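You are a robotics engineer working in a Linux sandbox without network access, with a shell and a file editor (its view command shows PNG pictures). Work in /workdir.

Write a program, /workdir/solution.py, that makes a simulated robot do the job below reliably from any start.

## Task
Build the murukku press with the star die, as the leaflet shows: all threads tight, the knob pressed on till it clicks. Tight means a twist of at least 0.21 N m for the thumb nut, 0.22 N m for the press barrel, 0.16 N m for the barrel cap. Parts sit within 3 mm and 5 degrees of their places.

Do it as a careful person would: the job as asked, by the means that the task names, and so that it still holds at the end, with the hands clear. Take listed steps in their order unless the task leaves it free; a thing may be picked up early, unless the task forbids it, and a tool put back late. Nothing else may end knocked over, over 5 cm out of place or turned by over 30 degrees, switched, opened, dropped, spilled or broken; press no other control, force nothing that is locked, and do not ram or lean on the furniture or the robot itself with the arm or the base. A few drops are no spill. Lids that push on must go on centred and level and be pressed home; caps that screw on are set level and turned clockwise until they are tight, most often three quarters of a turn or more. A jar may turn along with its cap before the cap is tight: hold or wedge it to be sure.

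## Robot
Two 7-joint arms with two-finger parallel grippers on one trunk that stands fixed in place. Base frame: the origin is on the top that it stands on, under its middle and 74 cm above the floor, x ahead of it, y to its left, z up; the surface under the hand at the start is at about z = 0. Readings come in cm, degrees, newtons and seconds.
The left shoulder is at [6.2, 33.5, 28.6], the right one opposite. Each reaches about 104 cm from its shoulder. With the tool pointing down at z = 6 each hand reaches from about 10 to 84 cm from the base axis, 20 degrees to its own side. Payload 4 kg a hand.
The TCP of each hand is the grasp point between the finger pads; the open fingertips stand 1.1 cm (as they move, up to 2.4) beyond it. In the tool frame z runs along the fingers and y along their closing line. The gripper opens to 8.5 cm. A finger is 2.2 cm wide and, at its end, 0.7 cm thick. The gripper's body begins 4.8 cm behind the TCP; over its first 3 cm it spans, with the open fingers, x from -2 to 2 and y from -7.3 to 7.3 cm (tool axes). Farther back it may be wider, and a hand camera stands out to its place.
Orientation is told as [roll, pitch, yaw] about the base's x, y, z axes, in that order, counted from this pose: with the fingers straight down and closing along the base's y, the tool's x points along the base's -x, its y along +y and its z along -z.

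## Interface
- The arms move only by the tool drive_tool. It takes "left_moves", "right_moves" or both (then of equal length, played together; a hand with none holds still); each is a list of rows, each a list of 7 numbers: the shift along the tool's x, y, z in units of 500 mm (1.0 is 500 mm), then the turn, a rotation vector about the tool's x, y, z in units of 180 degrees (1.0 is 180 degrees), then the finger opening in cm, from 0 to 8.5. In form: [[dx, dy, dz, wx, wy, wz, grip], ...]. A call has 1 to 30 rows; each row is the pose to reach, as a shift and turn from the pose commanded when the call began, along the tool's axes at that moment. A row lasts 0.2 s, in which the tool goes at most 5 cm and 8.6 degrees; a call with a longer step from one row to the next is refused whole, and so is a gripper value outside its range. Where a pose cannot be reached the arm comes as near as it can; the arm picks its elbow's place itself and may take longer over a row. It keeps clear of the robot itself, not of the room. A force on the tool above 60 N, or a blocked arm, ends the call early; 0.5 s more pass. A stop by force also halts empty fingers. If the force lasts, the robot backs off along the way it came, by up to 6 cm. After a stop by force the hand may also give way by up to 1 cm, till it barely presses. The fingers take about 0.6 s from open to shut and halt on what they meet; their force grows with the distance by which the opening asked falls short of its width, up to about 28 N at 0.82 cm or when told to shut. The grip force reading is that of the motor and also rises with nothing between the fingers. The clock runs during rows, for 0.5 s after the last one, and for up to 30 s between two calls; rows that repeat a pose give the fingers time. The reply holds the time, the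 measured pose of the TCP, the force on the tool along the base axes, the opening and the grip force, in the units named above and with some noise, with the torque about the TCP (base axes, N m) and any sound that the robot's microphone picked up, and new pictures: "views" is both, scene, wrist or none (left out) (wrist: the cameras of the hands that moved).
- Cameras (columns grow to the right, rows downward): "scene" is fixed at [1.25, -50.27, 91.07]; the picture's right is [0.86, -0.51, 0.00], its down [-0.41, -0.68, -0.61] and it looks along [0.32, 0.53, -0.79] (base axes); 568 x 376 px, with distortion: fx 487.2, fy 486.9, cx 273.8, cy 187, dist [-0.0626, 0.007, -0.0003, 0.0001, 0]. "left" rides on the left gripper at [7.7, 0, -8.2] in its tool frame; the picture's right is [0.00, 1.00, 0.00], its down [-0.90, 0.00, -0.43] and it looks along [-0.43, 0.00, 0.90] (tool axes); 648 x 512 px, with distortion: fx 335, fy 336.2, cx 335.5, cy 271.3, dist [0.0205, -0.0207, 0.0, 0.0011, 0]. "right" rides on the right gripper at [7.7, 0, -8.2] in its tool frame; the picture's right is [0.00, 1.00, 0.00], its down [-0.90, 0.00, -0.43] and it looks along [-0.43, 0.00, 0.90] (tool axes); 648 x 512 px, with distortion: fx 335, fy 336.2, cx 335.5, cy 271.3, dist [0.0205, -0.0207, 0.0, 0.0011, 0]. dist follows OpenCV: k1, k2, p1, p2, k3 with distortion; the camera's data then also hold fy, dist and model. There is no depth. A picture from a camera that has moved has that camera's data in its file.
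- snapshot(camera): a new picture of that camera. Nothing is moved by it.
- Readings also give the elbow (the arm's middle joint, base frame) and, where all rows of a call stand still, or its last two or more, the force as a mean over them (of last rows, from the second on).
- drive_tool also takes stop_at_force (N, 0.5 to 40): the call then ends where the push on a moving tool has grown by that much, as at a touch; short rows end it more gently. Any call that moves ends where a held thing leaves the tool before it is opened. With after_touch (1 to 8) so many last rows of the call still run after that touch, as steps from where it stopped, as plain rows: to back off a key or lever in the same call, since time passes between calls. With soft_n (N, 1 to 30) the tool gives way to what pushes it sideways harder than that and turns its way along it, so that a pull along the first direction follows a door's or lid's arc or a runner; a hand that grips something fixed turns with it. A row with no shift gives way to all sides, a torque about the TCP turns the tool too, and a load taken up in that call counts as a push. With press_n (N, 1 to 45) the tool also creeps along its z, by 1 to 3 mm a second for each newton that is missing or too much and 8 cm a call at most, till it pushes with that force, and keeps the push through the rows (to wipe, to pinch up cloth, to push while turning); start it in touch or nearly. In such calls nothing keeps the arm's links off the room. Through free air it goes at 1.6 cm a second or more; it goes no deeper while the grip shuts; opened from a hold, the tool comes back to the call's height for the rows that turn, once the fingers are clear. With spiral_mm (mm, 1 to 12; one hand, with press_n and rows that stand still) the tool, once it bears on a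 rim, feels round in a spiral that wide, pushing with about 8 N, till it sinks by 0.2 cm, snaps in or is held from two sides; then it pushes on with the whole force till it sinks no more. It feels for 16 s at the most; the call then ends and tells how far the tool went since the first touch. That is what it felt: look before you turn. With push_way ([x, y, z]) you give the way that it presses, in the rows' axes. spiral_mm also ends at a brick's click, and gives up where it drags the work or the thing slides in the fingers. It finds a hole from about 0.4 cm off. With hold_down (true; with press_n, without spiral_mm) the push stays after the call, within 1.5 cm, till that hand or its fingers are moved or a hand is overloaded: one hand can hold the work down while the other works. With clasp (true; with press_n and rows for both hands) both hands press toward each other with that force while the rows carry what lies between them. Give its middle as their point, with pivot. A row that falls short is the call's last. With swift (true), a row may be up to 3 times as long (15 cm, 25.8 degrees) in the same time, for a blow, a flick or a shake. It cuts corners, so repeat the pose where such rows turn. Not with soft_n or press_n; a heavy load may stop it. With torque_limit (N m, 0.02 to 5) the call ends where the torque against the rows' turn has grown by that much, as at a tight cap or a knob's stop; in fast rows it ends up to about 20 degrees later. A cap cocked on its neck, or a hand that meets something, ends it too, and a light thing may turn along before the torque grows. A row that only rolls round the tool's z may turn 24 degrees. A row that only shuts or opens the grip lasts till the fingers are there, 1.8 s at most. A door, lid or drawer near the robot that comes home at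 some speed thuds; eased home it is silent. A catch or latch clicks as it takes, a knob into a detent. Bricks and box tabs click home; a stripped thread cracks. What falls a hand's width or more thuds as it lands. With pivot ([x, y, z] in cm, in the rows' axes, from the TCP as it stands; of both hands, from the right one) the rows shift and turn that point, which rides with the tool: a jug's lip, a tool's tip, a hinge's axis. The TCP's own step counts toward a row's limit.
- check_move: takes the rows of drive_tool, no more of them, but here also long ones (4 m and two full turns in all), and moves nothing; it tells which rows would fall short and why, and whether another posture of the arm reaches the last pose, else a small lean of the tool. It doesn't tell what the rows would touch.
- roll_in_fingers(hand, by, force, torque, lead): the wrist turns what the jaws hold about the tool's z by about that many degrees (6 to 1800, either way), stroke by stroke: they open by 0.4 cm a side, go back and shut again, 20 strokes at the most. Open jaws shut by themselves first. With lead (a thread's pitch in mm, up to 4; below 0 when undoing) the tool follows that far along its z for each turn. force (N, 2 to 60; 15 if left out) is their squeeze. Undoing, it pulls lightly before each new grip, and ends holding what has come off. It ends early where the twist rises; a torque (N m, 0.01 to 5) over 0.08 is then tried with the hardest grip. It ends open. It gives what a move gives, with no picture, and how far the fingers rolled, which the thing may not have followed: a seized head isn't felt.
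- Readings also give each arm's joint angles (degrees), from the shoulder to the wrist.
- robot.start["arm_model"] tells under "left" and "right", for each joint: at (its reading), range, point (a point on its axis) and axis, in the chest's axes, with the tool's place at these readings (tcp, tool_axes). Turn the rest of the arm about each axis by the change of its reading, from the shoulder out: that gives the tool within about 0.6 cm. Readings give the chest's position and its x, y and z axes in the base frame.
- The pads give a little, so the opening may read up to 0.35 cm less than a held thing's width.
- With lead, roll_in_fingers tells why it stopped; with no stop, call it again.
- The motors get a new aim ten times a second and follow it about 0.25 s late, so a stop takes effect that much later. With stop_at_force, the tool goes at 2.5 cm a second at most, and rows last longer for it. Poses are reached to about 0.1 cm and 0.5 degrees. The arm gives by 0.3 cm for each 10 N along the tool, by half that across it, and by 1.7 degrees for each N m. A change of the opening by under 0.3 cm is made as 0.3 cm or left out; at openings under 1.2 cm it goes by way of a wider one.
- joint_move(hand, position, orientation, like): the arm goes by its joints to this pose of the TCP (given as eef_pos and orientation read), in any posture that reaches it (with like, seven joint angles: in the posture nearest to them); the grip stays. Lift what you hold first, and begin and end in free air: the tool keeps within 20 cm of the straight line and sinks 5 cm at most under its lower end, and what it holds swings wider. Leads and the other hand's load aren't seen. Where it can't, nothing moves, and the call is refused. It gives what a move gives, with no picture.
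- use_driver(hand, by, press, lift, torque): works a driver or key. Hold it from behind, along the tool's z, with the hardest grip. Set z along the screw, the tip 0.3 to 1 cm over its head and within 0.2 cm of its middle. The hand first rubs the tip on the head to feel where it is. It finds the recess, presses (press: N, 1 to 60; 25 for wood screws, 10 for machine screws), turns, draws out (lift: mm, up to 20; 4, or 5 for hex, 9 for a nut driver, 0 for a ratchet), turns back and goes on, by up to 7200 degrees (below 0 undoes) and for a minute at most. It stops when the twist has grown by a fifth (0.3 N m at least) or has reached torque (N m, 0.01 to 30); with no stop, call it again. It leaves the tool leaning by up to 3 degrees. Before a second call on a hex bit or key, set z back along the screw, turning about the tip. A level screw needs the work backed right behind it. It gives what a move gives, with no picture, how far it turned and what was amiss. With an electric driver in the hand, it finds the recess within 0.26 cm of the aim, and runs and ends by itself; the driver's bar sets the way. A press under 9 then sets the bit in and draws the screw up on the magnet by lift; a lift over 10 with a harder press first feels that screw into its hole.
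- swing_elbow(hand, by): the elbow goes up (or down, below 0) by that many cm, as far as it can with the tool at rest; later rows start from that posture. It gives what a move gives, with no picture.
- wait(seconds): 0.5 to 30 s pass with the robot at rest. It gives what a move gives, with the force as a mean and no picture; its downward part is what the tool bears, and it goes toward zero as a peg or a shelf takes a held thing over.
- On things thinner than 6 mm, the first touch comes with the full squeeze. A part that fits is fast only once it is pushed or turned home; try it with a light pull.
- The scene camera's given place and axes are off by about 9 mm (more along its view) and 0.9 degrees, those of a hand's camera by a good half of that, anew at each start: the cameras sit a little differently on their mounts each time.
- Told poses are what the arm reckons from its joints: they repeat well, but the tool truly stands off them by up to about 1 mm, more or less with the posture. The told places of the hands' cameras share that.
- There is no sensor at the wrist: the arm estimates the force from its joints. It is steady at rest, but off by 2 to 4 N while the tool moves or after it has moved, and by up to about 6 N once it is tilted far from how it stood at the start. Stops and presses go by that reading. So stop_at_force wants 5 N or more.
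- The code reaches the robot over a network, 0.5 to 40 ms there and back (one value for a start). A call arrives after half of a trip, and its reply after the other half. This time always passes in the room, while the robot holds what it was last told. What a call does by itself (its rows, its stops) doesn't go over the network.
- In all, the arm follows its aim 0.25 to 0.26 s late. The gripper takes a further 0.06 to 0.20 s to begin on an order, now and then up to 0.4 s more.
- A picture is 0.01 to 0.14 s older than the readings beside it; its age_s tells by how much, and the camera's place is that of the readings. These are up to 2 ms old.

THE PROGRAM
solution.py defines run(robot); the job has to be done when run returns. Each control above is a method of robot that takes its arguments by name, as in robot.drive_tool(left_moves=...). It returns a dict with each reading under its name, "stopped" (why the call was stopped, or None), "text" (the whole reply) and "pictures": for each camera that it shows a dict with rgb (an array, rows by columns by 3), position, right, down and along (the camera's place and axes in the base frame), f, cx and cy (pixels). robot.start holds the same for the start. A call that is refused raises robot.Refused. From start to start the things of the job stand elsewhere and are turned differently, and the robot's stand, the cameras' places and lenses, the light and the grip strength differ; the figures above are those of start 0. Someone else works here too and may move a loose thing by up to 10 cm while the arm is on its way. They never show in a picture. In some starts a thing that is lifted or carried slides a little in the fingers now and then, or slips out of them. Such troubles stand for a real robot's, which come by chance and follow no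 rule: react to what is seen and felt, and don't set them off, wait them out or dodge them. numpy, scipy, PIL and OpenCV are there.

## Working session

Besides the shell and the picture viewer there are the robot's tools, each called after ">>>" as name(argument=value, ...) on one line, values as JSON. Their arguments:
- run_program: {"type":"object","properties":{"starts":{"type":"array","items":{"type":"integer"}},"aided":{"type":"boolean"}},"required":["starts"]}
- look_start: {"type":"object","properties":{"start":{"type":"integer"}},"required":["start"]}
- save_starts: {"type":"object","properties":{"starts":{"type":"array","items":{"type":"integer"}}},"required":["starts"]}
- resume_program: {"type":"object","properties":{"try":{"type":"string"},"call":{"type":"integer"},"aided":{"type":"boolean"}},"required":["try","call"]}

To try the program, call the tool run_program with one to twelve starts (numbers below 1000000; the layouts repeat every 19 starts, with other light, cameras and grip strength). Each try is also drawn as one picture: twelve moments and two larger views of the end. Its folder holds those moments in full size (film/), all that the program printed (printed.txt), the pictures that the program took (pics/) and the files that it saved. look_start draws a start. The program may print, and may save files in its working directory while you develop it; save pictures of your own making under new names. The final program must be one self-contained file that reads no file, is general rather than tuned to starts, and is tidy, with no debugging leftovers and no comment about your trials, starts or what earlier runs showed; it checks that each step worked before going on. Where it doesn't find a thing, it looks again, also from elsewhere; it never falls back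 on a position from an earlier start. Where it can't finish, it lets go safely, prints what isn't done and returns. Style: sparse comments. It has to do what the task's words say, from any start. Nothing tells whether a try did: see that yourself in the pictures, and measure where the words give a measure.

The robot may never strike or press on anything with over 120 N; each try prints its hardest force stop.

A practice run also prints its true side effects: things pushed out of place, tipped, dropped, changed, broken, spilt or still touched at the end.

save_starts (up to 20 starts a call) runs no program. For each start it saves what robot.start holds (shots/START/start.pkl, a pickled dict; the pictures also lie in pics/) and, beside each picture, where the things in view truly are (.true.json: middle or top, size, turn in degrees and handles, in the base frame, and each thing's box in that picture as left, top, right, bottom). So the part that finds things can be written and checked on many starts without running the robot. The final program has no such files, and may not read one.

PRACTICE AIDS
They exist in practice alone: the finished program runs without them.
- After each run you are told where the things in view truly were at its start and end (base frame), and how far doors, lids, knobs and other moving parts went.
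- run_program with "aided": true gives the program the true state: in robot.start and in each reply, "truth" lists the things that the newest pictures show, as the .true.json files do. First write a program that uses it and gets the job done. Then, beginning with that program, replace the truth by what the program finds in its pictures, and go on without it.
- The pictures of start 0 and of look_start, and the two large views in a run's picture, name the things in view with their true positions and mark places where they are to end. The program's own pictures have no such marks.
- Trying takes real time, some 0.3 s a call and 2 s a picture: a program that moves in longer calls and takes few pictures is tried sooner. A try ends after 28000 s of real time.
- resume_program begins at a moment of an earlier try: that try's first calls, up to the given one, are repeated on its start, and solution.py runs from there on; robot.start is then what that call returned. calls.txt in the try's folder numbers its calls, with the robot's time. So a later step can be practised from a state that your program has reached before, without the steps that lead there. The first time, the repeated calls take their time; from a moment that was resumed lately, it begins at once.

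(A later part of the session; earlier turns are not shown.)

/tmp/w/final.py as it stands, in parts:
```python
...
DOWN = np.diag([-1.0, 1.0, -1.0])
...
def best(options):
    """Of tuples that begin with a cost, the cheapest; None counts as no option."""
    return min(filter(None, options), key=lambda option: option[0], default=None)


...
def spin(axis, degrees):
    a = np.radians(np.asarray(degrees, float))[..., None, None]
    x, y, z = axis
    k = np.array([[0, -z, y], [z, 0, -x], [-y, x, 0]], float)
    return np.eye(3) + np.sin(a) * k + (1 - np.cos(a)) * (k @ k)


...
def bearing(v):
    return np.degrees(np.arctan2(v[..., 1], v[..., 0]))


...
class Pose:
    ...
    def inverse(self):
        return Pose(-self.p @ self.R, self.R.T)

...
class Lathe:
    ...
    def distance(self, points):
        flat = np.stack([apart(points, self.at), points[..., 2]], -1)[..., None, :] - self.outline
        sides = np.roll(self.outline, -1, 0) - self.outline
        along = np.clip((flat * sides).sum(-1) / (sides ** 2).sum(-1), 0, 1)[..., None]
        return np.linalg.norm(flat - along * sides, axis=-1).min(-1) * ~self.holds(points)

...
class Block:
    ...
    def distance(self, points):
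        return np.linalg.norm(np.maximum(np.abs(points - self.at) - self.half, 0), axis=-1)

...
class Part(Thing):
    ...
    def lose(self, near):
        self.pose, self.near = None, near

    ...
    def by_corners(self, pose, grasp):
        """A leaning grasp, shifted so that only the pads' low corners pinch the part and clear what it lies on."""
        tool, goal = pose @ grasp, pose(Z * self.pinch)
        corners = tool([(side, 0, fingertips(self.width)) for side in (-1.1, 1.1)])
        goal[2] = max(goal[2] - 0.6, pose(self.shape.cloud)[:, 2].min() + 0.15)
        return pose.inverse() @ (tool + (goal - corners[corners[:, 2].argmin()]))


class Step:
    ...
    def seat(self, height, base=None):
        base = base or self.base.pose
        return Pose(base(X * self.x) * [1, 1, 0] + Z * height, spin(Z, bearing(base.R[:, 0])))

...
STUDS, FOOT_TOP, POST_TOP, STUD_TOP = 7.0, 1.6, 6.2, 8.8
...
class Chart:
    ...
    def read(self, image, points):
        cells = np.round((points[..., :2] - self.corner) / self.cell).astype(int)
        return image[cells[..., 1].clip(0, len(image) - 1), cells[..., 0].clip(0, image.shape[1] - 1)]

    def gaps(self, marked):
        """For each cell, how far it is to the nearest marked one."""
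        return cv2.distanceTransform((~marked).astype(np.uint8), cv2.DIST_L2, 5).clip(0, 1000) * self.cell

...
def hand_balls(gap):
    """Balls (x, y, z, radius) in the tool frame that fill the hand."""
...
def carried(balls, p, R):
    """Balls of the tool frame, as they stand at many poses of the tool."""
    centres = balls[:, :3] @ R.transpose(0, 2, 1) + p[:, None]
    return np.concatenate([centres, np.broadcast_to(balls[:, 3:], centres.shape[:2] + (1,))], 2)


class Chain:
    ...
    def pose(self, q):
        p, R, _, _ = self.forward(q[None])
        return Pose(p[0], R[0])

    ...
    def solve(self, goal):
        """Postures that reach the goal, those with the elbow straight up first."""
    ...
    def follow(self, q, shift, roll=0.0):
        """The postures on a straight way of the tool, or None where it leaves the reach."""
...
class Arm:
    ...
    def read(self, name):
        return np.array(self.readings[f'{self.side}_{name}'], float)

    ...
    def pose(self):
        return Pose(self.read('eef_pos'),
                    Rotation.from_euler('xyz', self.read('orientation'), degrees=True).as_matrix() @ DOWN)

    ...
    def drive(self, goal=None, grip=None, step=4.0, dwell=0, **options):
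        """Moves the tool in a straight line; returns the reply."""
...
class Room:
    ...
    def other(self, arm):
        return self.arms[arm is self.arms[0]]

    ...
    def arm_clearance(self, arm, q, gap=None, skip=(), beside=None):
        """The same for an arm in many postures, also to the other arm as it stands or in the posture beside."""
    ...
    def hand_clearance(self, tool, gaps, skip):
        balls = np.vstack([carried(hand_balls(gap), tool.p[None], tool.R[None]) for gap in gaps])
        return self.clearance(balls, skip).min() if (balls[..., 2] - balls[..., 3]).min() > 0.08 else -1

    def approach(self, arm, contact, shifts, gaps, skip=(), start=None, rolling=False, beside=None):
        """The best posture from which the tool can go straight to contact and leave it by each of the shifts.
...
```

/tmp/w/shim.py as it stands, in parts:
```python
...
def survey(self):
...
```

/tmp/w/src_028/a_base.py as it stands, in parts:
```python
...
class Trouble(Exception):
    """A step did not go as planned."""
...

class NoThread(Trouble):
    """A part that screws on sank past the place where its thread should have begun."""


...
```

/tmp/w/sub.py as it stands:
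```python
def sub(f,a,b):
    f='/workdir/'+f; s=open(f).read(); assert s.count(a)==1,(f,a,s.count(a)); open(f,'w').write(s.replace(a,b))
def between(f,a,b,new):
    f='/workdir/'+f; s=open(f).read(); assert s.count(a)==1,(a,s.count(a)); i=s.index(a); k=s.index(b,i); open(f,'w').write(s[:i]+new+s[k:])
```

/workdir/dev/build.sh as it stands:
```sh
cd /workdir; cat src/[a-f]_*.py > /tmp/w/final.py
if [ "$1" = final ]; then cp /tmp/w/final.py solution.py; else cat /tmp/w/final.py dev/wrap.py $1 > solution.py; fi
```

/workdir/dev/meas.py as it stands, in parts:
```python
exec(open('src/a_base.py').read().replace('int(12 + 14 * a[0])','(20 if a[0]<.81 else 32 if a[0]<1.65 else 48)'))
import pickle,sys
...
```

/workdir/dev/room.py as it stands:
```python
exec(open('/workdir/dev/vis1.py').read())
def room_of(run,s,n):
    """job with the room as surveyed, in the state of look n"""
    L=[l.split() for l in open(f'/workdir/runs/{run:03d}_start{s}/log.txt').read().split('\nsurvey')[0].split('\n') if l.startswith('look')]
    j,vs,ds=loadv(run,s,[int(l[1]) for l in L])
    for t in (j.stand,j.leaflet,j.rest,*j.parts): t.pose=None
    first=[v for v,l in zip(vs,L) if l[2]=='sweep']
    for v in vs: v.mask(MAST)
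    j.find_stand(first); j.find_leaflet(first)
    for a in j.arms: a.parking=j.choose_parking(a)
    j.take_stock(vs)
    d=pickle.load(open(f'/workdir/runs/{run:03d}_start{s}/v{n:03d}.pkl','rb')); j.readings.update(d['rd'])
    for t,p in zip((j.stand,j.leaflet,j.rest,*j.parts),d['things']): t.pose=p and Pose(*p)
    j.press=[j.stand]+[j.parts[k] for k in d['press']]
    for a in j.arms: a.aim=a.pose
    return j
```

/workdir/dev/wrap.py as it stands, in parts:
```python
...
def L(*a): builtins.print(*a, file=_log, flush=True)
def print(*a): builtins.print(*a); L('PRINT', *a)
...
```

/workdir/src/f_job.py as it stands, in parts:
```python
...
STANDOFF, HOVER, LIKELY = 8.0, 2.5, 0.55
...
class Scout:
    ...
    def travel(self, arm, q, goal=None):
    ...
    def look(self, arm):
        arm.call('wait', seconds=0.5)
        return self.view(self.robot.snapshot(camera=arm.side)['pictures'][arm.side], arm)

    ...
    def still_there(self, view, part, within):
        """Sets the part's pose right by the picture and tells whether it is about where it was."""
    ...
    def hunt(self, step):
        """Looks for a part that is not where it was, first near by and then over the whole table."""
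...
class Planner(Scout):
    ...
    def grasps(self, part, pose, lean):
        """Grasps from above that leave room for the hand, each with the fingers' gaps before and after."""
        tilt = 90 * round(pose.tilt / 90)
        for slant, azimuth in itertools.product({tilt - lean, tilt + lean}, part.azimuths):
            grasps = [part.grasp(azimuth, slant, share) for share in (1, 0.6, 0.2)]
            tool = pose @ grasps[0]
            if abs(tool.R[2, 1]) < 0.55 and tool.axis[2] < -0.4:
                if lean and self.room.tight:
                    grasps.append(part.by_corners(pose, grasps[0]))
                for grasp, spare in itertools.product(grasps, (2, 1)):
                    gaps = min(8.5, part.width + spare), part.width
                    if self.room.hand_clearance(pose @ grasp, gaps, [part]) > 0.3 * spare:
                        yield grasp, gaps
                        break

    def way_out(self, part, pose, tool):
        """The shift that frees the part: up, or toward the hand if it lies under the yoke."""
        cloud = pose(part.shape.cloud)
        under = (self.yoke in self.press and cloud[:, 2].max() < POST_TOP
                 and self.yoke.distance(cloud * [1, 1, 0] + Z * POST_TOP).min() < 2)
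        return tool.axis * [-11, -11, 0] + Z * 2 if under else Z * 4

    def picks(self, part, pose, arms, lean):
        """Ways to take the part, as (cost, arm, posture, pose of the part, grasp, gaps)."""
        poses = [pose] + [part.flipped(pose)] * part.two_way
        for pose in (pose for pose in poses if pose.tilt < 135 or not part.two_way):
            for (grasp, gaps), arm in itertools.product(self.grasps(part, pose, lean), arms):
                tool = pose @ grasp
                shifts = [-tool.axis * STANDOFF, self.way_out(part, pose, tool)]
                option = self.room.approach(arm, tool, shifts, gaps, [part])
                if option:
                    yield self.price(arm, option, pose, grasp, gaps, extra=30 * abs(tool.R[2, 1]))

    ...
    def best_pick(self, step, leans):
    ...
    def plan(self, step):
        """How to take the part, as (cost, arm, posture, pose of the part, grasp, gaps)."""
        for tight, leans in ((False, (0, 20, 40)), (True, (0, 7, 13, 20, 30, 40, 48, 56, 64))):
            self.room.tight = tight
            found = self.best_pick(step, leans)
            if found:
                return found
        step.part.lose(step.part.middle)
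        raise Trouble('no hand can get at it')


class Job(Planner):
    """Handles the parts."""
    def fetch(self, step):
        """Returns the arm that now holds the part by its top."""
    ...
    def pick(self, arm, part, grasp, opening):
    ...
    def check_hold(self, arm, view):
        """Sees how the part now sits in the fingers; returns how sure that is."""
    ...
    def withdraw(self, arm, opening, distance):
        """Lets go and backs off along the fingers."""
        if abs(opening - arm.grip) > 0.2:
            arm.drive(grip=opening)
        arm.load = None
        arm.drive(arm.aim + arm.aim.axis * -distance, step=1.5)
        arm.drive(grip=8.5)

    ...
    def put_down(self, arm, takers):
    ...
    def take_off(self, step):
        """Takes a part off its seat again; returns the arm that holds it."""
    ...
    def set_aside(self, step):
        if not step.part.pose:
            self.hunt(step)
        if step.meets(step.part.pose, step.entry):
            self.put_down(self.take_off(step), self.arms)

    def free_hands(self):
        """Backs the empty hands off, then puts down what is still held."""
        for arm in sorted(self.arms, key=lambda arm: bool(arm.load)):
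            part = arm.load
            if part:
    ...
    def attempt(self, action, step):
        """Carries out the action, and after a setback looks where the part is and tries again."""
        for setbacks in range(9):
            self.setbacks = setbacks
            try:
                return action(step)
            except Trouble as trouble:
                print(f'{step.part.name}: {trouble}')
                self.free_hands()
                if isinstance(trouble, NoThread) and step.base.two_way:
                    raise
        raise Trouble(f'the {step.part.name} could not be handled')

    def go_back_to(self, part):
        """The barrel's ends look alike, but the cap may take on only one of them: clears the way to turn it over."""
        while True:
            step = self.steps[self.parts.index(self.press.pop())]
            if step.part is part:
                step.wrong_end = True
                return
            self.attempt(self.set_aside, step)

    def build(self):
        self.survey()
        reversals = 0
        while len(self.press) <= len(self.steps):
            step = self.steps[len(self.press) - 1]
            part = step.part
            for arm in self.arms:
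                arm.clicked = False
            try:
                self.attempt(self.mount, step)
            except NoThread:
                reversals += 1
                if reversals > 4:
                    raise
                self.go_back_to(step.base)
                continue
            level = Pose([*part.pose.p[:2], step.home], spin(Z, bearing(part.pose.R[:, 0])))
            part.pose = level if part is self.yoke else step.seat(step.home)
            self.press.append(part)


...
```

```bash
cd /workdir; export OMP_NUM_THREADS=1 OPENBLAS_NUM_THREADS=1; cat > /tmp/w/t1.py <<'E'
exec(open('/workdir/dev/room.py').read())
j=room_of(28,86,43); p=j.die; p.pose=Pose([35.1,-14.1,1.6]); st=j.steps[3]
j.room.tight=True
for lean in (48,56,64,72):
  for az in range(-60,61,15):
    R=spin(Z,az)@spin(Y,-lean)@spin(Z,180)@DOWN
    if R[2,0]<0: R=R@spin(Z,180)
    tool=p.pose@p.by_corners(p.pose,Pose(R=R))
    balls=np.vstack([carried(hand_balls(g),tool.p[None],tool.R[None]) for g in (5.72,4.72)])
    d={t.name or i:(round(float(t.distance(balls[...,:3],balls[...,3]).min()),1),int(t.distance(balls[...,:3],balls[...,3]).min(0).argmin())) for i,t in enumerate(j.room.things) if t.pose and t is not p}
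    o=[]
    for arm in j.arms:
        out=[]
        for q in arm.chain.solve(tool):
            ways=[arm.chain.follow(q,s) for s in (-tool.axis*8,)]
            out.append(-99 if any(w is None for w in ways) else round(float(j.room.arm_clearance(arm,np.vstack(ways),5.72,[p,*j.press],j.room.other(arm).parking).min()),1))
        o.append(max(out,default=None))
    print(lean,az,round(bearing(tool.axis)),{a:b for a,b in d.items() if b[0]<.3},o)
E
python3 /tmp/w/t1.py
```

```text
48 -60 -60 {3: (-2.2, 34), 'yoke': (-0.8, 34), 'thumb nut': (-2.3, 34)} [4.0, 4.0]
48 -45 -45 {3: (-0.7, 30), 'yoke': (-1.5, 32), 'thumb nut': (-1.8, 32)} [4.0, 4.0]
48 -30 -30 {3: (-1.5, 30), 'yoke': (-1.6, 32), 'thumb nut': (-1.9, 32)} [4.0, 3.5]
48 -15 -15 {3: (-1.1, 31), 'yoke': (-1.5, 31), 'thumb nut': (-1.2, 32)} [3.3, 3.3]
48 0 0 {3: (-0.0, 31), 'yoke': (-0.8, 13), 'thumb nut': (0.1, 31)} [4.0, None]
48 15 15 {'yoke': (-1.5, 13)} [0.4, None]
48 30 30 {3: (-1.3, 14), 'yoke': (-1.6, 14)} [-5.5, None]
48 45 45 {3: (-1.8, 15), 'yoke': (-1.6, 14)} [-2.5, None]
48 60 60 {3: (-1.0, 16), 'yoke': (-0.8, 16)} [-99, None]
56 -60 -60 {3: (-1.4, 34), 'yoke': (-1.7, 34), 'thumb nut': (-2.3, 34)} [-99, 3.4]
56 -45 -45 {3: (-1.2, 30), 'yoke': (-1.6, 32), 'thumb nut': (-1.1, 34)} [-99, 1.0]
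56 -30 -30 {3: (-1.5, 30), 'yoke': (-1.6, 32), 'thumb nut': (-1.1, 32)} [1.1, -1.1]
56 -15 -15 {3: (-1.1, 31), 'yoke': (-1.3, 31), 'thumb nut': (-0.2, 32)} [-0.9, -0.9]
56 0 0 {'yoke': (-0.5, 13)} [3.4, None]
56 15 15 {'yoke': (-1.2, 13)} [-0.1, None]
56 30 30 {3: (-1.1, 14), 'yoke': (-2.0, 14)} [-5.5, None]
56 45 45 {3: (-1.6, 14), 'yoke': (-2.0, 14)} [-5.5, None]
56 60 60 {3: (-1.4, 16), 'yoke': (-1.7, 16)} [-99, None]
64 -60 -60 {3: (-1.0, 34), 'yoke': (-1.6, 34), 'thumb nut': (-1.2, 34)} [-99, 1.8]
64 -45 -45 {3: (-1.5, 30), 'yoke': (-1.2, 32), 'thumb nut': (-0.3, 32)} [-99, -2.3]
64 -30 -30 {3: (-1.5, 30), 'yoke': (-1.0, 32), 'thumb nut': (-0.0, 32)} [-2.0, -2.0]
64 -15 -15 {3: (-0.6, 31), 'yoke': (-0.7, 31)} [-3.3, -3.3]
64 0 0 {'yoke': (0.1, 13)} [1.8, None]
64 15 15 {'yoke': (-0.4, 13)} [-0.1, None]
64 30 30 {3: (-1.2, 14), 'yoke': (-1.6, 14)} [-5.5, None]
64 45 45 {3: (-2.0, 14), 'yoke': (-1.9, 14)} [-99, None]
64 60 60 {3: (-1.5, 16), 'yoke': (-2.3, 16)} [None, None]
72 -60 -60 {3: (-0.7, 42), 'yoke': (-0.9, 34), 'thumb nut': (0.1, 34)} [-99, 0.1]
72 -45 -45 {3: (-1.5, 30), 'yoke': (-0.5, 32)} [-99, -2.5]
72 -30 -30 {3: (-1.5, 30), 'yoke': (-0.1, 31)} [-5.5, -5.5]
72 -15 -15 {3: (-0.2, 31), 'yoke': (0.1, 31)} [-3.9, -3.9]
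72 0 0 {} [0.1, None]
72 15 15 {} [-0.1, None]
72 30 30 {3: (-0.7, 12), 'yoke': (-0.6, 14), 'barrel': (-0.0, 38)} [-5.5, None]
72 45 45 {3: (-2.0, 14), 'yoke': (-0.9, 14), 'barrel': (0.0, 38)} [-99, None]
72 60 60 {3: (-1.7, 16), 'yoke': (-1.7, 16)} [None, None]
```

```bash
cd /workdir; python3 - <<'E'
exec(open('dev/sub.py').read())
A,F='src/a_base.py','src/f_job.py'
sub(A,'''class NoThread(Trouble):''','''class Covered(Trouble):
    """A part has fallen under the yoke, where no hand can get at it."""


class NoThread(Trouble):''')
sub(F,"""        step.part.lose(step.part.middle)
        raise Trouble('no hand can get at it')
""","""        covered = self.covered(step.part, step.part.pose)
        step.part.lose(step.part.middle)
        raise Covered('it lies under the yoke') if covered else Trouble('no hand can get at it')
""")
between(F,"    def way_out(self, part, pose, tool):","    def picks(",'''    def covered(self, part, pose):
        cloud = pose(part.shape.cloud)
        return (self.yoke in self.press and cloud[:, 2].max() < POST_TOP + 0.3
                and self.yoke.distance(cloud * [1, 1, 0] + Z * POST_TOP).min() < 2)

    def way_out(self, part, pose, tool):
        """The shift that frees the part: up, or toward the hand if it lies under the yoke."""
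        return tool.axis * [-11, -11, 0] + Z * 2 if self.covered(part, pose) else Z * 4

''')
sub(F,"""            self.put_down(self.take_off(step), self.arms)

""","""            self.put_down(self.take_off(step), self.arms)

    def bring_out(self, step):
        self.put_down(self.fetch(step), self.arms)

""")
sub(F,"""                if isinstance(trouble, NoThread) and step.base.two_way:
""","""                if isinstance(trouble, NoThread) and step.base.two_way or isinstance(trouble, Covered) and setbacks:
""")
between(F,"    def go_back_to(self, part):","            level = Pose([*part.pose.p[:2]",'''    def strip(self, base):
        """Takes off all that has been built onto the base. The die cannot be gripped and stays in the yoke."""
        while self.press[-1] is not base:
            if self.press.pop() is self.die:
                self.die.lose(self.die.middle)
            else:
                self.attempt(self.set_aside, self.next_step)

    def go_back(self, step, trouble):
        """Undoes as much as is needed to get on with the step."""
        if isinstance(trouble, Covered):
            self.strip(self.stand)
            self.attempt(self.bring_out, step)
        else:
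            # The barrel's ends look alike, but the cap may take on only one of them.
            self.strip(step.base)
            self.press.pop()
            self.next_step.wrong_end = True

    @property
    def next_step(self):
        return self.steps[len(self.press) - 1]

    def build(self):
        self.survey()
        reversals = 0
        while len(self.press) <= len(self.steps):
            step = self.next_step
            part = step.part
            for arm in self.arms:
                arm.clicked = False
            try:
                self.attempt(self.mount, step)
            except (Covered, NoThread) as trouble:
                reversals += 1
                if reversals > 5:
                    raise
                self.go_back(step, trouble)
                continue
''')
E
tail -85 src/f_job.py; cat >> dev/wrap.py <<'E'
_bo = Job.bring_out
def bring_out(self, step):
    self.step = step; L('===== bring out', step.part.name); _bo(self, step)
Job.bring_out = bring_out
E
bash dev/build.sh /tmp/w/shim.py
```

```text
        for arm in sorted(self.arms, key=lambda arm: bool(arm.load)):
            part = arm.load
            if part:
                part.lose(arm.pose.p)
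                arm.call('wait', seconds=1.5)
                if arm.gap > 0.3:
                    with contextlib.suppress(Trouble):
                        self.put_down(arm, self.arms)
            if arm.grip < 8.4:
                part = arm.load
                if part:
                    part.lose(arm.pose.p)
                self.withdraw(arm, max(arm.gap + 1, part.width + 1 if part else 0), STANDOFF)

    def attempt(self, action, step):
        """Carries out the action, and after a setback looks where the part is and tries again."""
        for setbacks in range(9):
            self.setbacks = setbacks
            try:
                return action(step)
            except Trouble as trouble:
                print(f'{step.part.name}: {trouble}')
                self.free_hands()
                if isinstance(trouble, NoThread) and step.base.two_way or isinstance(trouble, Covered) and setbacks:
                    raise
        raise Trouble(f'the {step.part.name} could not be handled')

    def strip(self, base):
        """Takes off all that has been built onto the base. The die cannot be gripped and stays in the yoke."""
        while self.press[-1] is not base:
            if self.press.pop() is self.die:
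                self.die.lose(self.die.middle)
            else:
                self.attempt(self.set_aside, self.next_step)

    def go_back(self, step, trouble):
        """Undoes as much as is needed to get on with the step."""
        if isinstance(trouble, Covered):
            self.strip(self.stand)
            self.attempt(self.bring_out, step)
        else:
            # The barrel's ends look alike, but the cap may take on only one of them.
            self.strip(step.base)
            self.press.pop()
            self.next_step.wrong_end = True

    @property
    def next_step(self):
        return self.steps[len(self.press) - 1]

    def build(self):
        self.survey()
        reversals = 0
        while len(self.press) <= len(self.steps):
            step = self.next_step
            part = step.part
            for arm in self.arms:
                arm.clicked = False
            try:
                self.attempt(self.mount, step)
            except (Covered, NoThread) as trouble:
                reversals += 1
                if reversals > 5:
                    raise
                self.go_back(step, trouble)
                continue
            level = Pose([*part.pose.p[:2], step.home], spin(Z, bearing(part.pose.R[:, 0])))
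            part.pose = level if part is self.yoke else step.seat(step.home)
            self.press.append(part)


def run(robot):
    job = Job(robot)
    try:
        job.build()
        print('The press is built.')
    except (Trouble, ValueError) as trouble:
        missing = ', '.join(part.name for part in job.parts if part not in job.press)
        print(f'Stopped: {trouble}. Not fitted: {missing}.')
        with contextlib.suppress(Trouble):
            job.free_hands()
    for arm in job.arms:
        if arm.parking is not None and not arm.parked:
            with contextlib.suppress(Trouble):
                job.park(arm)
```

>>> resume_program(try="028_start86", call=200, aided=true)

```text
start 86: the program ran to its end; ended at 2807 s after 458 calls; force stops 0; side effects: none; picture: runs/031_start86/film.png
truly, at the start (base frame, cm): press yoke middle [21.5, 3.5, 1.1], turned -76.0 degrees; star die middle [42.3, 1.3, 2.9], turned -90.0 degrees; plunger middle [37.6, -43.1, 6.1], turned 44.0 degrees; thumb nut middle [24.0, -9.2, 0.8], turned -67.0 degrees; thumb nut middle [26.7, 16.3, 0.8], turned 34.0 degrees; press barrel middle [20.3, -26.4, 2.4], turned -57.0 degrees; barrel cap middle [47.6, -10.6, 1.1], turned 168.0 degrees; plunger knob middle [37.7, -34.2, 2.0], turned -115.0 degrees; noodle die middle [42.4, 9.3, 2.9], turned -90.0 degrees; press leaflet middle [64.7, -19.5, 13.3], turned -88.0 degrees; die rest middle [42.4, 5.3, 1.3], turned -90.0 degrees; murukku tray middle [50.0, -65.0, 1.1], turned -2.0 degrees; dough basin middle [50.0, 35.0, 4.1], turned -90.0 degrees
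truly, at the end (base frame, cm): press yoke middle [34.0, -15.0, 7.3], turned -90.0 degrees; star die middle [34.0, -15.0, 7.4], turned -117.0 degrees; plunger middle [37.6, -43.1, 6.1], turned 44.0 degrees; thumb nut middle [34.0, -22.0, 8.1], turned -57.0 degrees; thumb nut middle [34.0, -8.0, 8.1], turned 167.0 degrees; press barrel middle [20.3, -26.4, 2.4], turned -57.0 degrees; barrel cap middle [47.6, -10.6, 1.1], turned 168.0 degrees; plunger knob middle [37.7, -34.2, 2.0], turned -115.0 degrees; die rest middle [42.4, 5.3, 1.3], turned -90.0 degrees; noodle die middle [42.4, 9.3, 2.9], turned -90.0 degrees; press leaflet middle [64.7, -19.5, 13.3], turned -88.0 degrees
star die: it lies under the yoke
star die: it lies under the yoke
thumb nut: it slipped from the fingers
thumb nut: stopped (right hand): the held thing left the tool; the commanded pose is now the measured one
thumb nut: stopped (right hand): the held thing left the tool; the commanded pose is now the measured one
star die: the fingers missed it
star die: stopped (right hand): the held thing left the tool; the commanded pose is now the measured one
yoke: stopped (right hand): the held thing left the tool; the commanded pose is now the measured one
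dev stop
```

```bash
cd /workdir; grep -nE "^(=====|PRINT)" runs/031_start86/log.txt | cut -c1-100; awk '/===== bring out/{f=1} f' runs/031_start86/log.txt | cut -c1-200 | head -60
```

```text
37:===== star die
45:PRINT star die: it lies under the yoke
46:===== star die
54:PRINT star die: it lies under the yoke
55:===== aside thumb nut
74:PRINT thumb nut: it slipped from the fingers
78:===== aside thumb nut
104:PRINT thumb nut: stopped (right hand): the held thing left the tool; the commanded pose is now t
108:===== aside thumb nut
116:===== aside thumb nut
138:PRINT thumb nut: stopped (right hand): the held thing left the tool; the commanded pose is now t
142:===== aside thumb nut
150:===== aside yoke
168:===== bring out star die
184:PRINT star die: the fingers missed it
188:===== bring out star die
206:PRINT star die: stopped (right hand): the held thing left the tool; the commanded pose is now th
210:===== bring out star die
236:===== yoke
248:PRINT yoke: stopped (right hand): the held thing left the tool; the commanded pose is now the me
252:===== yoke
282:===== thumb nut
385:===== thumb nut
422:===== star die
447:PRINT dev stop
===== bring out star die
  t1866.8 r1105 r joint  [ 34.94 -14.16  29.05] [-0.3  0.  89.9] F [ 1.   0.6 -1. ] g 8.52 [  35    6    3  103    0   70 -123]  
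look 33 peer [([35.1, -14.1, 1.9], 0)]
  t1873.3 r1110 r joint  [ 34.95 -14.14  28.97] [   0.1   -0.1 -179.9] F [-0.3  1.  -1.3] g 8.52 [ 33   7   0 103   0  71 -33]  
look 34 peer [([35.1, -14.1, 1.9], 0)]
  t1879.7 r1115 r joint  [ 34.96 -14.12  29.02] [ -0.1   0.  -90.2] F [-1.2  0.  -1.1] g 8.52 [ 31   7  -2 102   0  71  57]  
look 35 peer [([35.1, -14.1, 1.9], 0)]
seek True [ 35.05 -14.12   1.86] 0 0.94
  t1906.8 r1156 r joint  [ 35.07 -14.15  11.88] [   0.     0.  -119.7] F [-0.1  0.  -1.2] g 8.52 [ 34  22   2 121  -1  38  29]  
look 36 fetch [([35.1, -14.1, 1.9], 0)]
still_there True [ 35.09 -14.11   1.86] 0 0.69
  t1909.7 r1160 r drive  [ 35.12 -14.11   9.88] [   0.     0.  -119.7] F [-1.   0.1 -0.7] g 5.73 [ 34  24   1 122  -1  34  29]  
  t1912.8 r1162 r drive {'stop_at_force': 10} [ 35.12 -14.11   3.91] [  -0.1    0.  -119.7] F [-0.2 -0.7 -0.4] g 5.73 [ 33  33   1 125  -1  22  29]  
look 37 pick [([35.1, -14.1, 1.9], 0)]
still_there True [ 35.13 -14.08   1.86] 0 0.76
  t1915.8 r1166 r drive  [ 35.23 -13.98   4.5 ] [   0.1    0.1 -119.7] F [-1.   0.3 12.4] g 0.0 [ 33  32   1 125  -1  23  29]  
PRINT star die: the fingers missed it
  t1917.2 r1168 r drive  [ 35.26 -13.97   4.55] [   0.1    0.1 -119.7] F [-0.5 -0.2 -0.7] g 0.99 [ 33  32   1 124  -1  24  29]  
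  t1918.9 r1169 r drive  [ 35.11 -14.12  11.93] [   0.1    0.2 -119.7] F [ 0.8 -0.2 -2.6] g 0.99 [ 33  21   1 121   0  38  28]  
  t1920.3 r1170 r drive  [ 35.13 -14.11  11.92] [   0.1    0.2 -119.7] F [ 0.8 -0.3 -2.5] g 8.49 [ 33  21   1 121   0  38  28]  
===== bring out star die
  t1923.0 r1172 r joint  [ 35.13 -14.15  31.  ] [  0.1   0.1 -90.2] F [-0.3  1.  -2. ] g 8.49 [ 30   6  -3 100   0  74  57]  
look 38 peer [([35.9, -14.4, 1.9], 0)]
  t1929.4 r1177 r joint  [ 35.15 -14.07  30.95] [ 0.1 -0.1  0.2] F [-0.1  0.2 -1.6] g 8.49 [ 29   6  -4 100   0  74 147]  
look 39 peer [([35.9, -14.4, 1.9], 0)]
  t1940.3 r1185 r joint  [ 35.12 -14.11  31.04] [  -0.2   -0.1 -179.9] F [ 0.3 -0.2 -1.4] g 8.49 [ 32   6   0 100   0  74 -32]  
look 40 peer [([35.9, -14.4, 1.9], 0)]
seek True [ 35.9  -14.39   1.86] 0 0.9
  t1965.3 r1223 r joint  [ 35.88 -14.39  11.89] [  0.1  -0.2 150.2] F [ 0.8  0.4 -0.2] g 8.49 [ 32  22   0 120   0  38 -61]  
look 41 fetch [([35.9, -14.4, 1.9], 0)]
still_there True [ 35.93 -14.39   1.86] 0 0.71
  t1968.1 r1226 r drive  [ 35.9  -14.38   9.91] [  0.1  -0.1 150.2] F [ 1.1  0.1 -0.8] g 5.67 [ 32  25   0 121   0  34 -61]  
  t1971.2 r1228 r drive {'stop_at_force': 10} [ 35.92 -14.42   3.93] [  0.1  -0.2 150.2] F [ 0.6  0.3 -0.9] g 5.67 [ 32  33   0 124  -1  23 -61]  
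look 42 pick [([35.9, -14.4, 1.9], 0)]
still_there True [ 35.92 -14.42   1.87] 0 0.72
  t1974.3 r1232 r drive  [ 35.94 -14.38   3.98] [  0.   -0.1 150.2] F [-0.1  0.2  2. ] g 4.65 [ 32  33   0 124  -1  23 -61]  
  t1975.4 r1234 r drive  [ 35.91 -14.35   7.55] [  0.   -0.1 150.2] F [ 0.8  0.3 -2.2] g 4.65 [ 32  28   0 122  -1  30 -61]  
  t1976.5 r1235 r joint  [ 35.91 -14.34   7.54] [  0.   -0.1 150.2] F [ 1.3  0.  -1.2] g 0.0 [ 32  28   0 122  -1  30 -61] stopped (right hand): the held thing left the tool; the commanded pose is now
PRINT star die: stopped (right hand): the held thing left the tool; the commanded pose is now the measured one
  t1979.8 r1238 r drive  [ 35.91 -14.35   7.54] [  0.   -0.1 150.2] F [ 1.3 -0.1 -1.4] g 5.76 [ 32  28   0 122  -1  30 -61]  
  t1981.6 r1239 r drive  [ 35.89 -14.38  15.57] [ -0.1  -0.1 150.2] F [ 1.6  0.2 -0.8] g 5.76 [ 32  18   1 117   0  45 -61]  
  t1982.7 r1240 r drive  [ 35.89 -14.38  15.56] [ -0.1  -0.1 150.2] F [ 1.5  0.3 -0.7] g 8.52 [ 32  18   1 117   0  45 -61]  
===== bring out star die
  t1985.2 r1241 r joint  [ 35.93 -14.38  33.06] [  0.    0.2 179.7] F [ 0.7  0.6 -1.9] g 8.52 [ 28   6  -4  96   0  78 -32]  
look 43 peer [([35.9, -14.4, 1.9], 0)]
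  t1991.6 r1246 r joint  [ 35.91 -14.38  32.99] [  0.3   0.1 -90.1] F [ 0.4  0.3 -1.1] g 8.52 [26  6 -6 96  1 78 57]  
look 44 peer [([35.9, -14.4, 1.9], 0)]
  t1998.0 r1251 r joint  [ 35.92 -14.38  33.02] [-0.1 -0.1  0. ] F [ 0.4 -1.  -1.8] g 8.52 [ 30   6  -2  96   0  78 148]  
look 45 peer [([35.9, -14.4, 1.9], 0)]
seek True [ 35.86 -14.37   1.86] 0 0.93
  t2023.5 r1287 r joint  [ 35.86 -14.39  11.92] [ -0.1   0.1 -60.1] F [ 0.6  0.6 -0.2] g 8.52 [ 30  22  -2 120   1  38  87]  
look 46 fetch [([35.9, -14.4, 1.9], 0)]
still_there True [ 35.83 -14.29   1.86] 0 0.7
  t2026.2 r1290 r drive  [ 35.84 -14.28   9.9 ] [ -0.1   0.1 -60. ] F [-0.3 -0.2 -1.2] g 5.73 [ 30  25  -2 121   1  34  87]  
  t2029.3 r1292 r drive {'stop_at_force': 10} [ 35.82 -14.32   3.9 ] [ -0.1   0.1 -60. ] F [ 0.2 -0.4 -1. ] g 5.73 [ 30  33  -2 124   2  23  86]  
look 47 pick [([35.9, -14.4, 1.9], 0)]
still_there True [ 35.86 -14.31   1.87] 0 0.75
  t2032.2 r1295 r drive  [ 35.83 -14.31   3.93] [  0.    0.1 -60. ] F [ 0.3 -0.2 -1.2] g 4.77 [ 30  33  -2 124   2  23  86]  
  t2033.4 r1297 r drive  [ 35.8  -14.31   7.52] [  0.    0.1 -60. ] F [-0.5 -1.3 -3.2] g 4.77 [ 30  28  -3 122   2  30  86]  
  t2035.7 r1300 r joint  [ 49.   -22.01   5.57] [  0.    0.1 -99.9] F [ 0.2  0.3 -2. ] g 4.77 [ 13  38  -1 106   1  36  65]  
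```

```bash
cd /workdir; sed -n '55,167p' runs/031_start86/log.txt | grep -v "^look.*peer" | sed -E 's/\[[ 0-9-]{20,}\]//; s/r[0-9]+ //' | cut -c1-250
```

```text
===== aside thumb nut
  t1026.2 r joint  [ 33.98 -22.    14.08] [ -0.1   0.  -89.8] F [ 0.1 -0.1 -0.2] g 8.52   
look 19 reach_seat [([34.0, -22.0, 8.1], 0), ([34.0, -8.0, 8.1], 0)]
  t1028.1 r drive  [ 33.99 -22.    14.08] [ -0.1   0.  -89.8] F [ 0.3 -0.1 -0.2] g 8.52   
  t1030.2 r drive {'stop_at_force': 14} [ 33.98 -21.97  10.39] [ -0.2   0.  -89.8] F [-0.8  0.7 -1.6] g 8.52   
  t1031.0 r drive  [ 33.99 -21.96  10.41] [ -0.1   0.  -89.8] F [-0.8  0.7 -1.6] g 8.52   
  t1031.7 r drive {'stop_at_force': 14} [ 33.99 -21.96  10.42] [ -0.1   0.  -89.8] F [-0.8  0.7 -1.7] g 8.52   
  t1104.6 r roll_ {'by': -720, 'force': 30, 'torque': 0.96, 'lead': -1.25} [ 34.03 -22.    10.7 ] [ -0.6  -0.5 -90.2] F [-0.1 -1.1 -0.8] g 4.44   {'fingers rolled': -720.0, 'strokes': 6}
  t1105.3 r drive  [ 34.03 -22.    10.7 ] [ -0.6  -0.5 -90.2] F [ 0.  -1.1 -0.9] g 4.44   
  t1106.0 r drive {'stop_at_force': 14} [ 33.96 -22.    10.27] [ -0.2   0.1 -90.2] F [ 0.  -0.8 -0.4] g 4.44   
  t1177.9 r roll_ {'by': -720, 'force': 30, 'torque': 0.96, 'lead': -1.25} [ 34.03 -21.94  10.64] [ -0.4   0.5 -90.3] F [-0.3  1.1 -2.2] g 4.44   {'fingers rolled': -720.0, 'strokes': 6}
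  t1178.6 r drive  [ 34.03 -21.94  10.64] [ -0.4   0.5 -90.3] F [-0.3  1.1 -2.2] g 4.44   
  t1179.3 r drive {'stop_at_force': 14} [ 34.   -21.95  10.32] [  0.    0.2 -90.3] F [ 0.   1.  -1.9] g 4.44   
  t1251.3 r roll_ {'by': -720, 'force': 30, 'torque': 0.96, 'lead': -1.25} [ 34.03 -21.98  10.61] [ -0.2   0.  -90.3] F [ 0.6  0.6 -1.7] g 4.41   {'fingers rolled': -720.0, 'strokes': 6}
  t1252.0 r drive  [ 34.03 -21.98  10.61] [ -0.2   0.  -90.3] F [ 0.5  0.5 -1.8] g 4.41   
  t1252.7 r drive {'stop_at_force': 14} [ 34.02 -21.98  10.37] [ -0.2   0.  -90.3] F [ 0.8  0.7 -1.8] g 4.41   
  t1279.3 r roll_ {'by': -720, 'force': 30, 'torque': 0.96, 'lead': -1.25} [ 33.97 -22.07  10.93] [ 0.1 -0.4 79.8] F [-0.7  0.7 -2.5] g 2.88  it has come off its thread and is still held {'fingers rolled': -350.0, 'strokes': 3}
  t1280.0 r drive  [ 33.96 -22.07  10.92] [ 0.1 -0.4 79.8] F [-0.6  0.7 -2.4] g 2.88   
  t1281.3 r drive {'stop_at_force': 20} [ 33.99 -22.05  12.88] [ 0.1 -0.4 79.8] F [-0.3  0.7 -2.1] g 0.0  stopped in row 5 (right hand): the held thing left the tool; the commanded pose is now the measured one 
PRINT thumb nut: it slipped from the fingers
  t1284.4 r drive  [ 34.   -22.04  12.86] [ 0.1 -0.4 79.8] F [-0.3  0.7 -2.2] g 3.99   
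  t1286.1 r drive  [ 34.   -22.1   20.93] [ 0.1 -0.5 79.8] F [-0.4  0.5 -1.9] g 3.99   
  t1287.4 r drive  [ 33.97 -22.1   20.86] [ 0.1 -0.4 79.9] F [-0.3  0.8 -1.8] g 8.52   
===== aside thumb nut
  t1290.8 r joint  [ 28.49 -25.15  20.04] [-24.9  15.9  -1.6] F [-0.8 -0.2 -2.2] g 8.52   
  t1294.0 r joint  [ 33.99 -22.03  30.99] [ -0.2  -0.1 -90. ] F [-0.5 -0.5 -2.2] g 8.52   
  t1300.5 r joint  [ 34.01 -22.04  30.99] [   0.     0.1 -179.8] F [ 0.1 -0.4 -2. ] g 8.52   
  t1306.9 r joint  [ 33.98 -21.99  30.95] [ 0.1 -0.1 89.9] F [-1.4 -0.2 -1.2] g 8.52   
seek True [ 33.97 -22.02   8.84] 1 0.87
  t1327.6 r joint  [ 34.01 -21.99  14.08] [   0.2    0.  -150. ] F [-0.1  0.7 -0.3] g 8.52   
look 23 reach_seat [([34.0, -22.0, 8.9], 0), ([34.0, -8.0, 8.1], 0)]
  t1329.5 r drive  [ 34.03 -22.    14.07] [   0.2    0.  -150. ] F [ 0.   0.7 -0.2] g 8.52   
  t1331.7 r drive {'stop_at_force': 14} [ 34.01 -22.    10.34] [   0.2   -0.1 -150. ] F [-0.1  1.3 -0.4] g 8.52   
  t1332.4 r drive  [ 34.01 -22.    10.37] [   0.2    0.  -150. ] F [-0.2  1.2 -0.4] g 8.52   
  t1333.1 r drive {'stop_at_force': 14} [ 34.01 -22.    10.37] [   0.2    0.  -150. ] F [-0.1  1.3 -0.4] g 8.52   
  t1400.7 r roll_ {'by': -720, 'force': 30, 'torque': 0.96, 'lead': -1.25} [ 34.08 -22.02  10.56] [  0.1  -0.3 -21. ] F [-0.8  0.  -1.8] g 4.47   {'fingers rolled': -489.0, 'strokes': 7}
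  t1401.4 r drive  [ 34.08 -22.02  10.56] [  0.1  -0.3 -21. ] F [-0.9 -0.1 -1.9] g 4.47   
  t1402.1 r drive {'stop_at_force': 14} [ 33.96 -21.97  10.31] [  0.1  -0.3 -20.9] F [-0.8 -0.3 -2.1] g 4.47   
  t1433.5 r roll_ {'by': -720, 'force': 30, 'torque': 0.96, 'lead': -1.25} [ 34.09 -21.98  10.51] [0.1 0.  6.6] F [-0.7  0.1 -0.2] g 4.47  it turns too hard, or the strokes slip, at about 0.59 N m {'fingers rolled': -175.0, 'strokes': 4}
  t1434.2 r drive  [ 34.09 -21.99  10.51] [0.1 0.  6.6] F [-0.7  0.  -0.2] g 4.47   
  t1434.9 r drive {'stop_at_force': 14} [ 33.96 -21.99  10.35] [0.1 0.  6.6] F [-0.1  0.6  0. ] g 4.47   
  t1508.4 r roll_ {'by': -720, 'force': 30, 'torque': 0.96, 'lead': -1.25} [ 34.03 -21.99  11.13] [ 0.1 -0.6  5.7] F [-0.6  0.5 -2.3] g 3.0  it has come off its thread and is still held {'fingers rolled': -720.0, 'strokes': 5}
  t1509.2 r drive  [ 34.02 -21.99  11.12] [ 0.2 -0.6  5.7] F [-0.5  0.4 -2.2] g 3.0   
  t1511.1 r drive {'stop_at_force': 20} [ 34.   -22.01  14.36] [ 0.1 -0.6  5.7] F [ 0.3  0.6 -2.4] g 3.0   
  t1514.4 r joint  [ 41.66 -28.41   9.38] [ 0.1 -0.5  5.7] F [-0.9  0.4 -2.3] g 3.0   
  t1516.0 r joint  [ 39.98 -27.73   8.  ] [-2.7  0.9 -8.6] F [ 0.2  0.5 -1.9] g 0.0  stopped (right hand): the held thing left the tool; the commanded pose is now the measured one 
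PRINT thumb nut: stopped (right hand): the held thing left the tool; the commanded pose is now the measured one
  t1519.1 r drive  [ 39.98 -27.74   7.99] [-2.7  0.9 -8.5] F [ 0.2  0.5 -1.8] g 3.99   
  t1520.8 r drive  [ 40.15 -27.42  15.95] [-2.7  0.8 -8.5] F [-0.8  0.2 -3. ] g 3.99   
  t1522.0 r drive  [ 40.15 -27.43  15.97] [-2.7  0.9 -8.5] F [-0.9  0.2 -3. ] g 8.52   
===== aside thumb nut
  t1525.7 r joint  [ 39.98 -27.75  33.06] [  0.3   0.  -90.1] F [ 0.   0.3 -2.1] g 8.52   
  t1534.3 r joint  [ 39.98 -27.79  33.01] [ -0.2  -0.2 135.3] F [ 0.6  0.  -1.6] g 8.52   
  t1540.7 r joint  [ 39.99 -27.75  32.95] [-0.1  0.  45. ] F [ 0.3  0.3 -1. ] g 8.52   
seek True [ 39.82 -26.43   0.8 ] 0 0.9
===== aside thumb nut
  t1567.4 r joint  [34.   -8.03 14.02] [   0.2   -0.1 -150.4] F [ 0.5 -0.9 -1.3] g 8.52   
look 27 reach_seat [([39.9, -26.5, 0.8], 0), ([34.0, -8.0, 8.1], 0)]
  t1569.3 r drive  [34.02 -8.03 14.04] [   0.2   -0.1 -150.4] F [ 0.5 -0.9 -1.3] g 8.52   
  t1571.4 r drive {'stop_at_force': 14} [34.01 -8.02 10.34] [   0.2   -0.1 -150.4] F [-0.4  1.1 -1. ] g 8.52   
  t1572.2 r drive  [34.03 -8.   10.37] [   0.2    0.  -150.4] F [-0.4  1.1 -1. ] g 8.52   
  t1572.9 r drive {'stop_at_force': 14} [34.03 -8.   10.37] [   0.2    0.  -150.4] F [-0.5  1.1 -1.1] g 8.52   
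  t1632.9 r roll_ {'by': -720, 'force': 30, 'torque': 0.96, 'lead': -1.25} [34.03 -7.99 10.6 ] [-0.2 -0.2 29.7] F [ 0.4 -0.6 -1.7] g 4.44   {'fingers rolled': -720.0, 'strokes': 5}
  t1633.6 r drive  [34.03 -7.99 10.6 ] [-0.2 -0.2 29.7] F [ 0.3 -0.6 -1.8] g 4.44   
  t1634.3 r drive {'stop_at_force': 14} [33.99 -7.99 10.4 ] [-0.2 -0.1 29.7] F [ 0.3 -0.3 -1.2] g 4.44   
  t1703.5 r roll_ {'by': -720, 'force': 30, 'torque': 0.96, 'lead': -1.25} [34.06 -7.98 10.6 ] [-0.2 -0.3 30.3] F [ 0.4 -0.1 -1.5] g 4.44   {'fingers rolled': -720.0, 'strokes': 5}
  t1704.2 r drive  [34.06 -7.98 10.6 ] [-0.2 -0.3 30.3] F [ 0.4 -0.2 -1.5] g 4.44   
  t1704.9 r drive {'stop_at_force': 14} [34.04 -7.93 10.41] [-0.2 -0.3 30.4] F [ 0.2  0.2 -0.8] g 4.44   
  t1774.1 r roll_ {'by': -720, 'force': 30, 'torque': 0.96, 'lead': -1.25} [34.   -8.01 10.62] [ 0.  -0.4 30.9] F [-0.4  0.  -1.7] g 4.41   {'fingers rolled': -720.0, 'strokes': 5}
  t1774.8 r drive  [34.   -8.01 10.61] [ 0.  -0.4 30.9] F [-0.4  0.  -1.7] g 4.41   
  t1775.5 r drive {'stop_at_force': 14} [34.03 -8.01 10.38] [-0.2  0.  30.8] F [-0.2  0.3 -2. ] g 4.41   
  t1795.5 r roll_ {'by': -720, 'force': 30, 'torque': 0.96, 'lead': -1.25} [34.01 -8.02 10.9 ] [ 0.1 -0.2 80.8] F [-0.5 -1.4 -1.8] g 2.88  it has come off its thread and is still held {'fingers rolled': -230.0, 'strokes': 2}
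  t1796.2 r drive  [34.   -8.02 10.88] [ 0.1 -0.2 80.8] F [-0.5 -1.3 -1.7] g 2.88   
  t1798.1 r drive {'stop_at_force': 20} [33.98 -8.01 14.15] [ 0.1 -0.2 80.8] F [ 0.8 -0.3 -2.7] g 2.88   
  t1800.8 r joint  [31.07  1.63  9.12] [ 0.1 -0.2 80.8] F [ 0.5  0.2 -2.1] g 2.88   
  t1803.5 r joint  [25.26 -2.89  4.96] [-7.5 13.2 31.3] F [-0.1  0.3 -2.1] g 2.88   
  t1805.8 r joint  [29.16  0.63  7.61] [ -1.4   2.  -18.1] F [ 0.3 -1.4 -2.1] g 0.0  stopped (right hand): the held thing left the tool; the commanded pose is now the measured one 
PRINT thumb nut: stopped (right hand): the held thing left the tool; the commanded pose is now the measured one
  t1808.9 r drive  [29.11  0.6   7.54] [ -1.5   2.1 -18. ] F [ 0.3 -1.  -2.1] g 3.99   
  t1810.6 r drive  [29.43  0.69 15.58] [ -1.2   2.  -18. ] F [-0.3  0.7 -2.6] g 3.99   
  t1811.7 r drive  [29.43  0.66 15.56] [ -1.2   2.  -18. ] F [-0.5  0.4 -2.6] g 8.52   
===== aside thumb nut
  t1813.9 r joint  [29.1   0.6  31.05] [  0.1   0.  -45. ] F [-0.4  0.8 -2.9] g 8.52   
  t1820.4 r joint  [29.08  0.6  31.02] [  -0.1   -0.1 -135. ] F [-0.2  0.  -1.5] g 8.52   
  t1826.8 r joint  [29.11  0.57 31.  ] [  0.   -0.2 135. ] F [ 0.5 -0.5 -2.7] g 8.52   
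seek True [28.45 -4.45  0.65] 13 0.77
===== aside yoke
  t1839.4 r joint  [ 33.99 -15.11  13.55] [ 0.3  0.1 89.9] F [-0.1  0.6 -0.9] g 8.52   
look 31 reach_seat [([34.0, -15.0, 7.3], 0)]
  t1841.2 r drive  [ 34.   -15.06  13.58] [ 0.2  0.1 90. ] F [-0.3  0.6 -1.1] g 8.52   
  t1843.7 r drive {'stop_at_force': 14} [ 33.98 -15.04   8.74] [ 0.2  0.1 90. ] F [ 0.8 -0.4 -0.9] g 8.52   
  t1845.4 r drive  [ 33.95 -15.03   8.77] [ 0.1 -0.1 90. ] F [ 1.  -0.4 -1.3] g 5.79   
  t1848.1 r drive {'stop_at_force': 20} [ 33.94 -15.03  13.84] [ 0.1 -0.1 90. ] F [ 0.5  0.2 -2.9] g 5.79   
  t1851.0 r joint  [21.84 -7.78 13.77] [ 0.2 -0.1 90. ] F [ 1.2 -0.2 -2.9] g 5.79   
  t1852.6 r joint  [21.91 -7.82  5.8 ] [ 0.2 -0.1 90. ] F [ 0.   0.2 -2.3] g 5.79   
  t1854.9 r joint  [24.99 10.99  5.83] [  0.   -0.2 100. ] F [ 0.3 -0.1 -2.4] g 5.79   
look 32 put_down [([25.0, 10.9, 4.3], 1)]
hold yoke [ 0.03  0.04 -0.01] [-0.2  1.3 -3.5] 0.84
  t1857.4 r drive  [25.03 10.94  3.55] [-0.2 -1.4 96.8] F [ 0.  -0.5 -1.9] g 5.79   
  t1860.1 r drive {'stop_at_force': 7} [25.07 11.01  2.58] [ 0.1 -1.4 96.9] F [-0.2 -0.5  2.6] g 5.79   
  t1860.8 r drive  [25.05 10.98  2.58] [ 0.1 -1.4 96.9] F [-0.1  0.4 -2.4] g 5.79   
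  t1861.8 r drive  [25.07 11.01  2.61] [ 0.1 -1.4 96.9] F [-0.2  0.4 -1.1] g 7.32   
  t1863.5 r drive  [25.11 10.82 10.66] [ 0.  -1.4 96.9] F [ 0.5 -0.5 -1.5] g 7.32   
  t1864.4 r drive  [25.08 10.81 10.55] [ 0.1 -1.4 96.9] F [ 0.5 -0.7 -1.3] g 8.52   
```

```bash
cd /workdir; python3 - <<'E'
exec(open('dev/sub.py').read())
sub('src/f_job.py',"> 0.3 * spare:","> 0.27 * spare:")
E
cat > /tmp/w/shim2.py <<'E'
def put_under(self, arm, part):
    """with a corner grasp: as deep under the yoke as the planner allows"""
    for v in (0.5, 1.5, 2.2, 3, 3.8, 4.4):
        options = []
        for side, degrees in itertools.product((-1, 1), range(0, 360, 15)):
            pose = self.stand.pose @ Pose([0, side * v, FOOT_TOP], spin(Z, degrees)) @ arm.stance
            tool = pose @ arm.hold.inverse() + Z * 0.2
            out = self.way_out(part, pose, tool)
            o = self.room.approach(arm, tool, [out, -tool.axis * STANDOFF], [part.width + 1, part.width], [part])
            if o: options.append((o[0], o[1], pose, tool))
        if options: break
    else: raise SystemExit('no place under')
    _, q, pose, tool = best(options); L('UNDER', v, pose.p)
    self.travel(arm, q); self.check_hold(arm, self.look(arm))
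    arm.drive(tool + Z * 0.2, step=1); arm.drive(tool + Z * -0.3, step=0.12, stop_at_force=7)
    self.withdraw(arm, part.width + 1, STANDOFF); part.lose(pose.p)
def corner_plan(self, step):
    self.room.tight = True
    g = Job.grasps
    def only(self, part, pose, lean):
        for azimuth in part.azimuths:
            for slant in (-lean, lean):
                grasp = part.by_corners(pose, part.grasp(azimuth, slant)); gaps = part.width + 1, part.width
                if self.room.hand_clearance(pose @ grasp, gaps, [part]) > 0.27: yield grasp, gaps
    Job.grasps = only
    try: found = self.best_pick(step, (56,))
    finally: Job.grasps = g
    if not found: raise Trouble('no corner plan')
    return found
def build(self):
    self.survey(); step = self.steps[0]; self.attempt(self.mount, step)
    self.yoke.pose = step.seat(step.home); self.press.append(self.yoke)
    for k in (1, 3, 6):
        step = self.step = self.steps[k]; part = step.part; step.base = self.yoke if k > 2 else self.stand
        def place(step):
            if not part.pose: self.hunt(step)
            _, arm, q, part.pose, grasp, gaps = corner_plan(self, step); self.travel(arm, q)
            if not (self.still_there(self.look(arm), part, 0.8) and self.pick(arm, part, grasp, gaps[0])): raise Trouble('not picked')
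            put_under(self, arm, part)
        try:
            if k == 3: self.attempt(self.bring_out, step)
            L('===== place', part.name); self.attempt(place, step)
            self.attempt(self.bring_out, step); print(part.name, 'brought out')
        except Trouble as e: print('FAILED', part.name, e); self.free_hands()
Job.build = build
E
bash dev/build.sh /tmp/w/shim2.py
```

```text
(no output)
```

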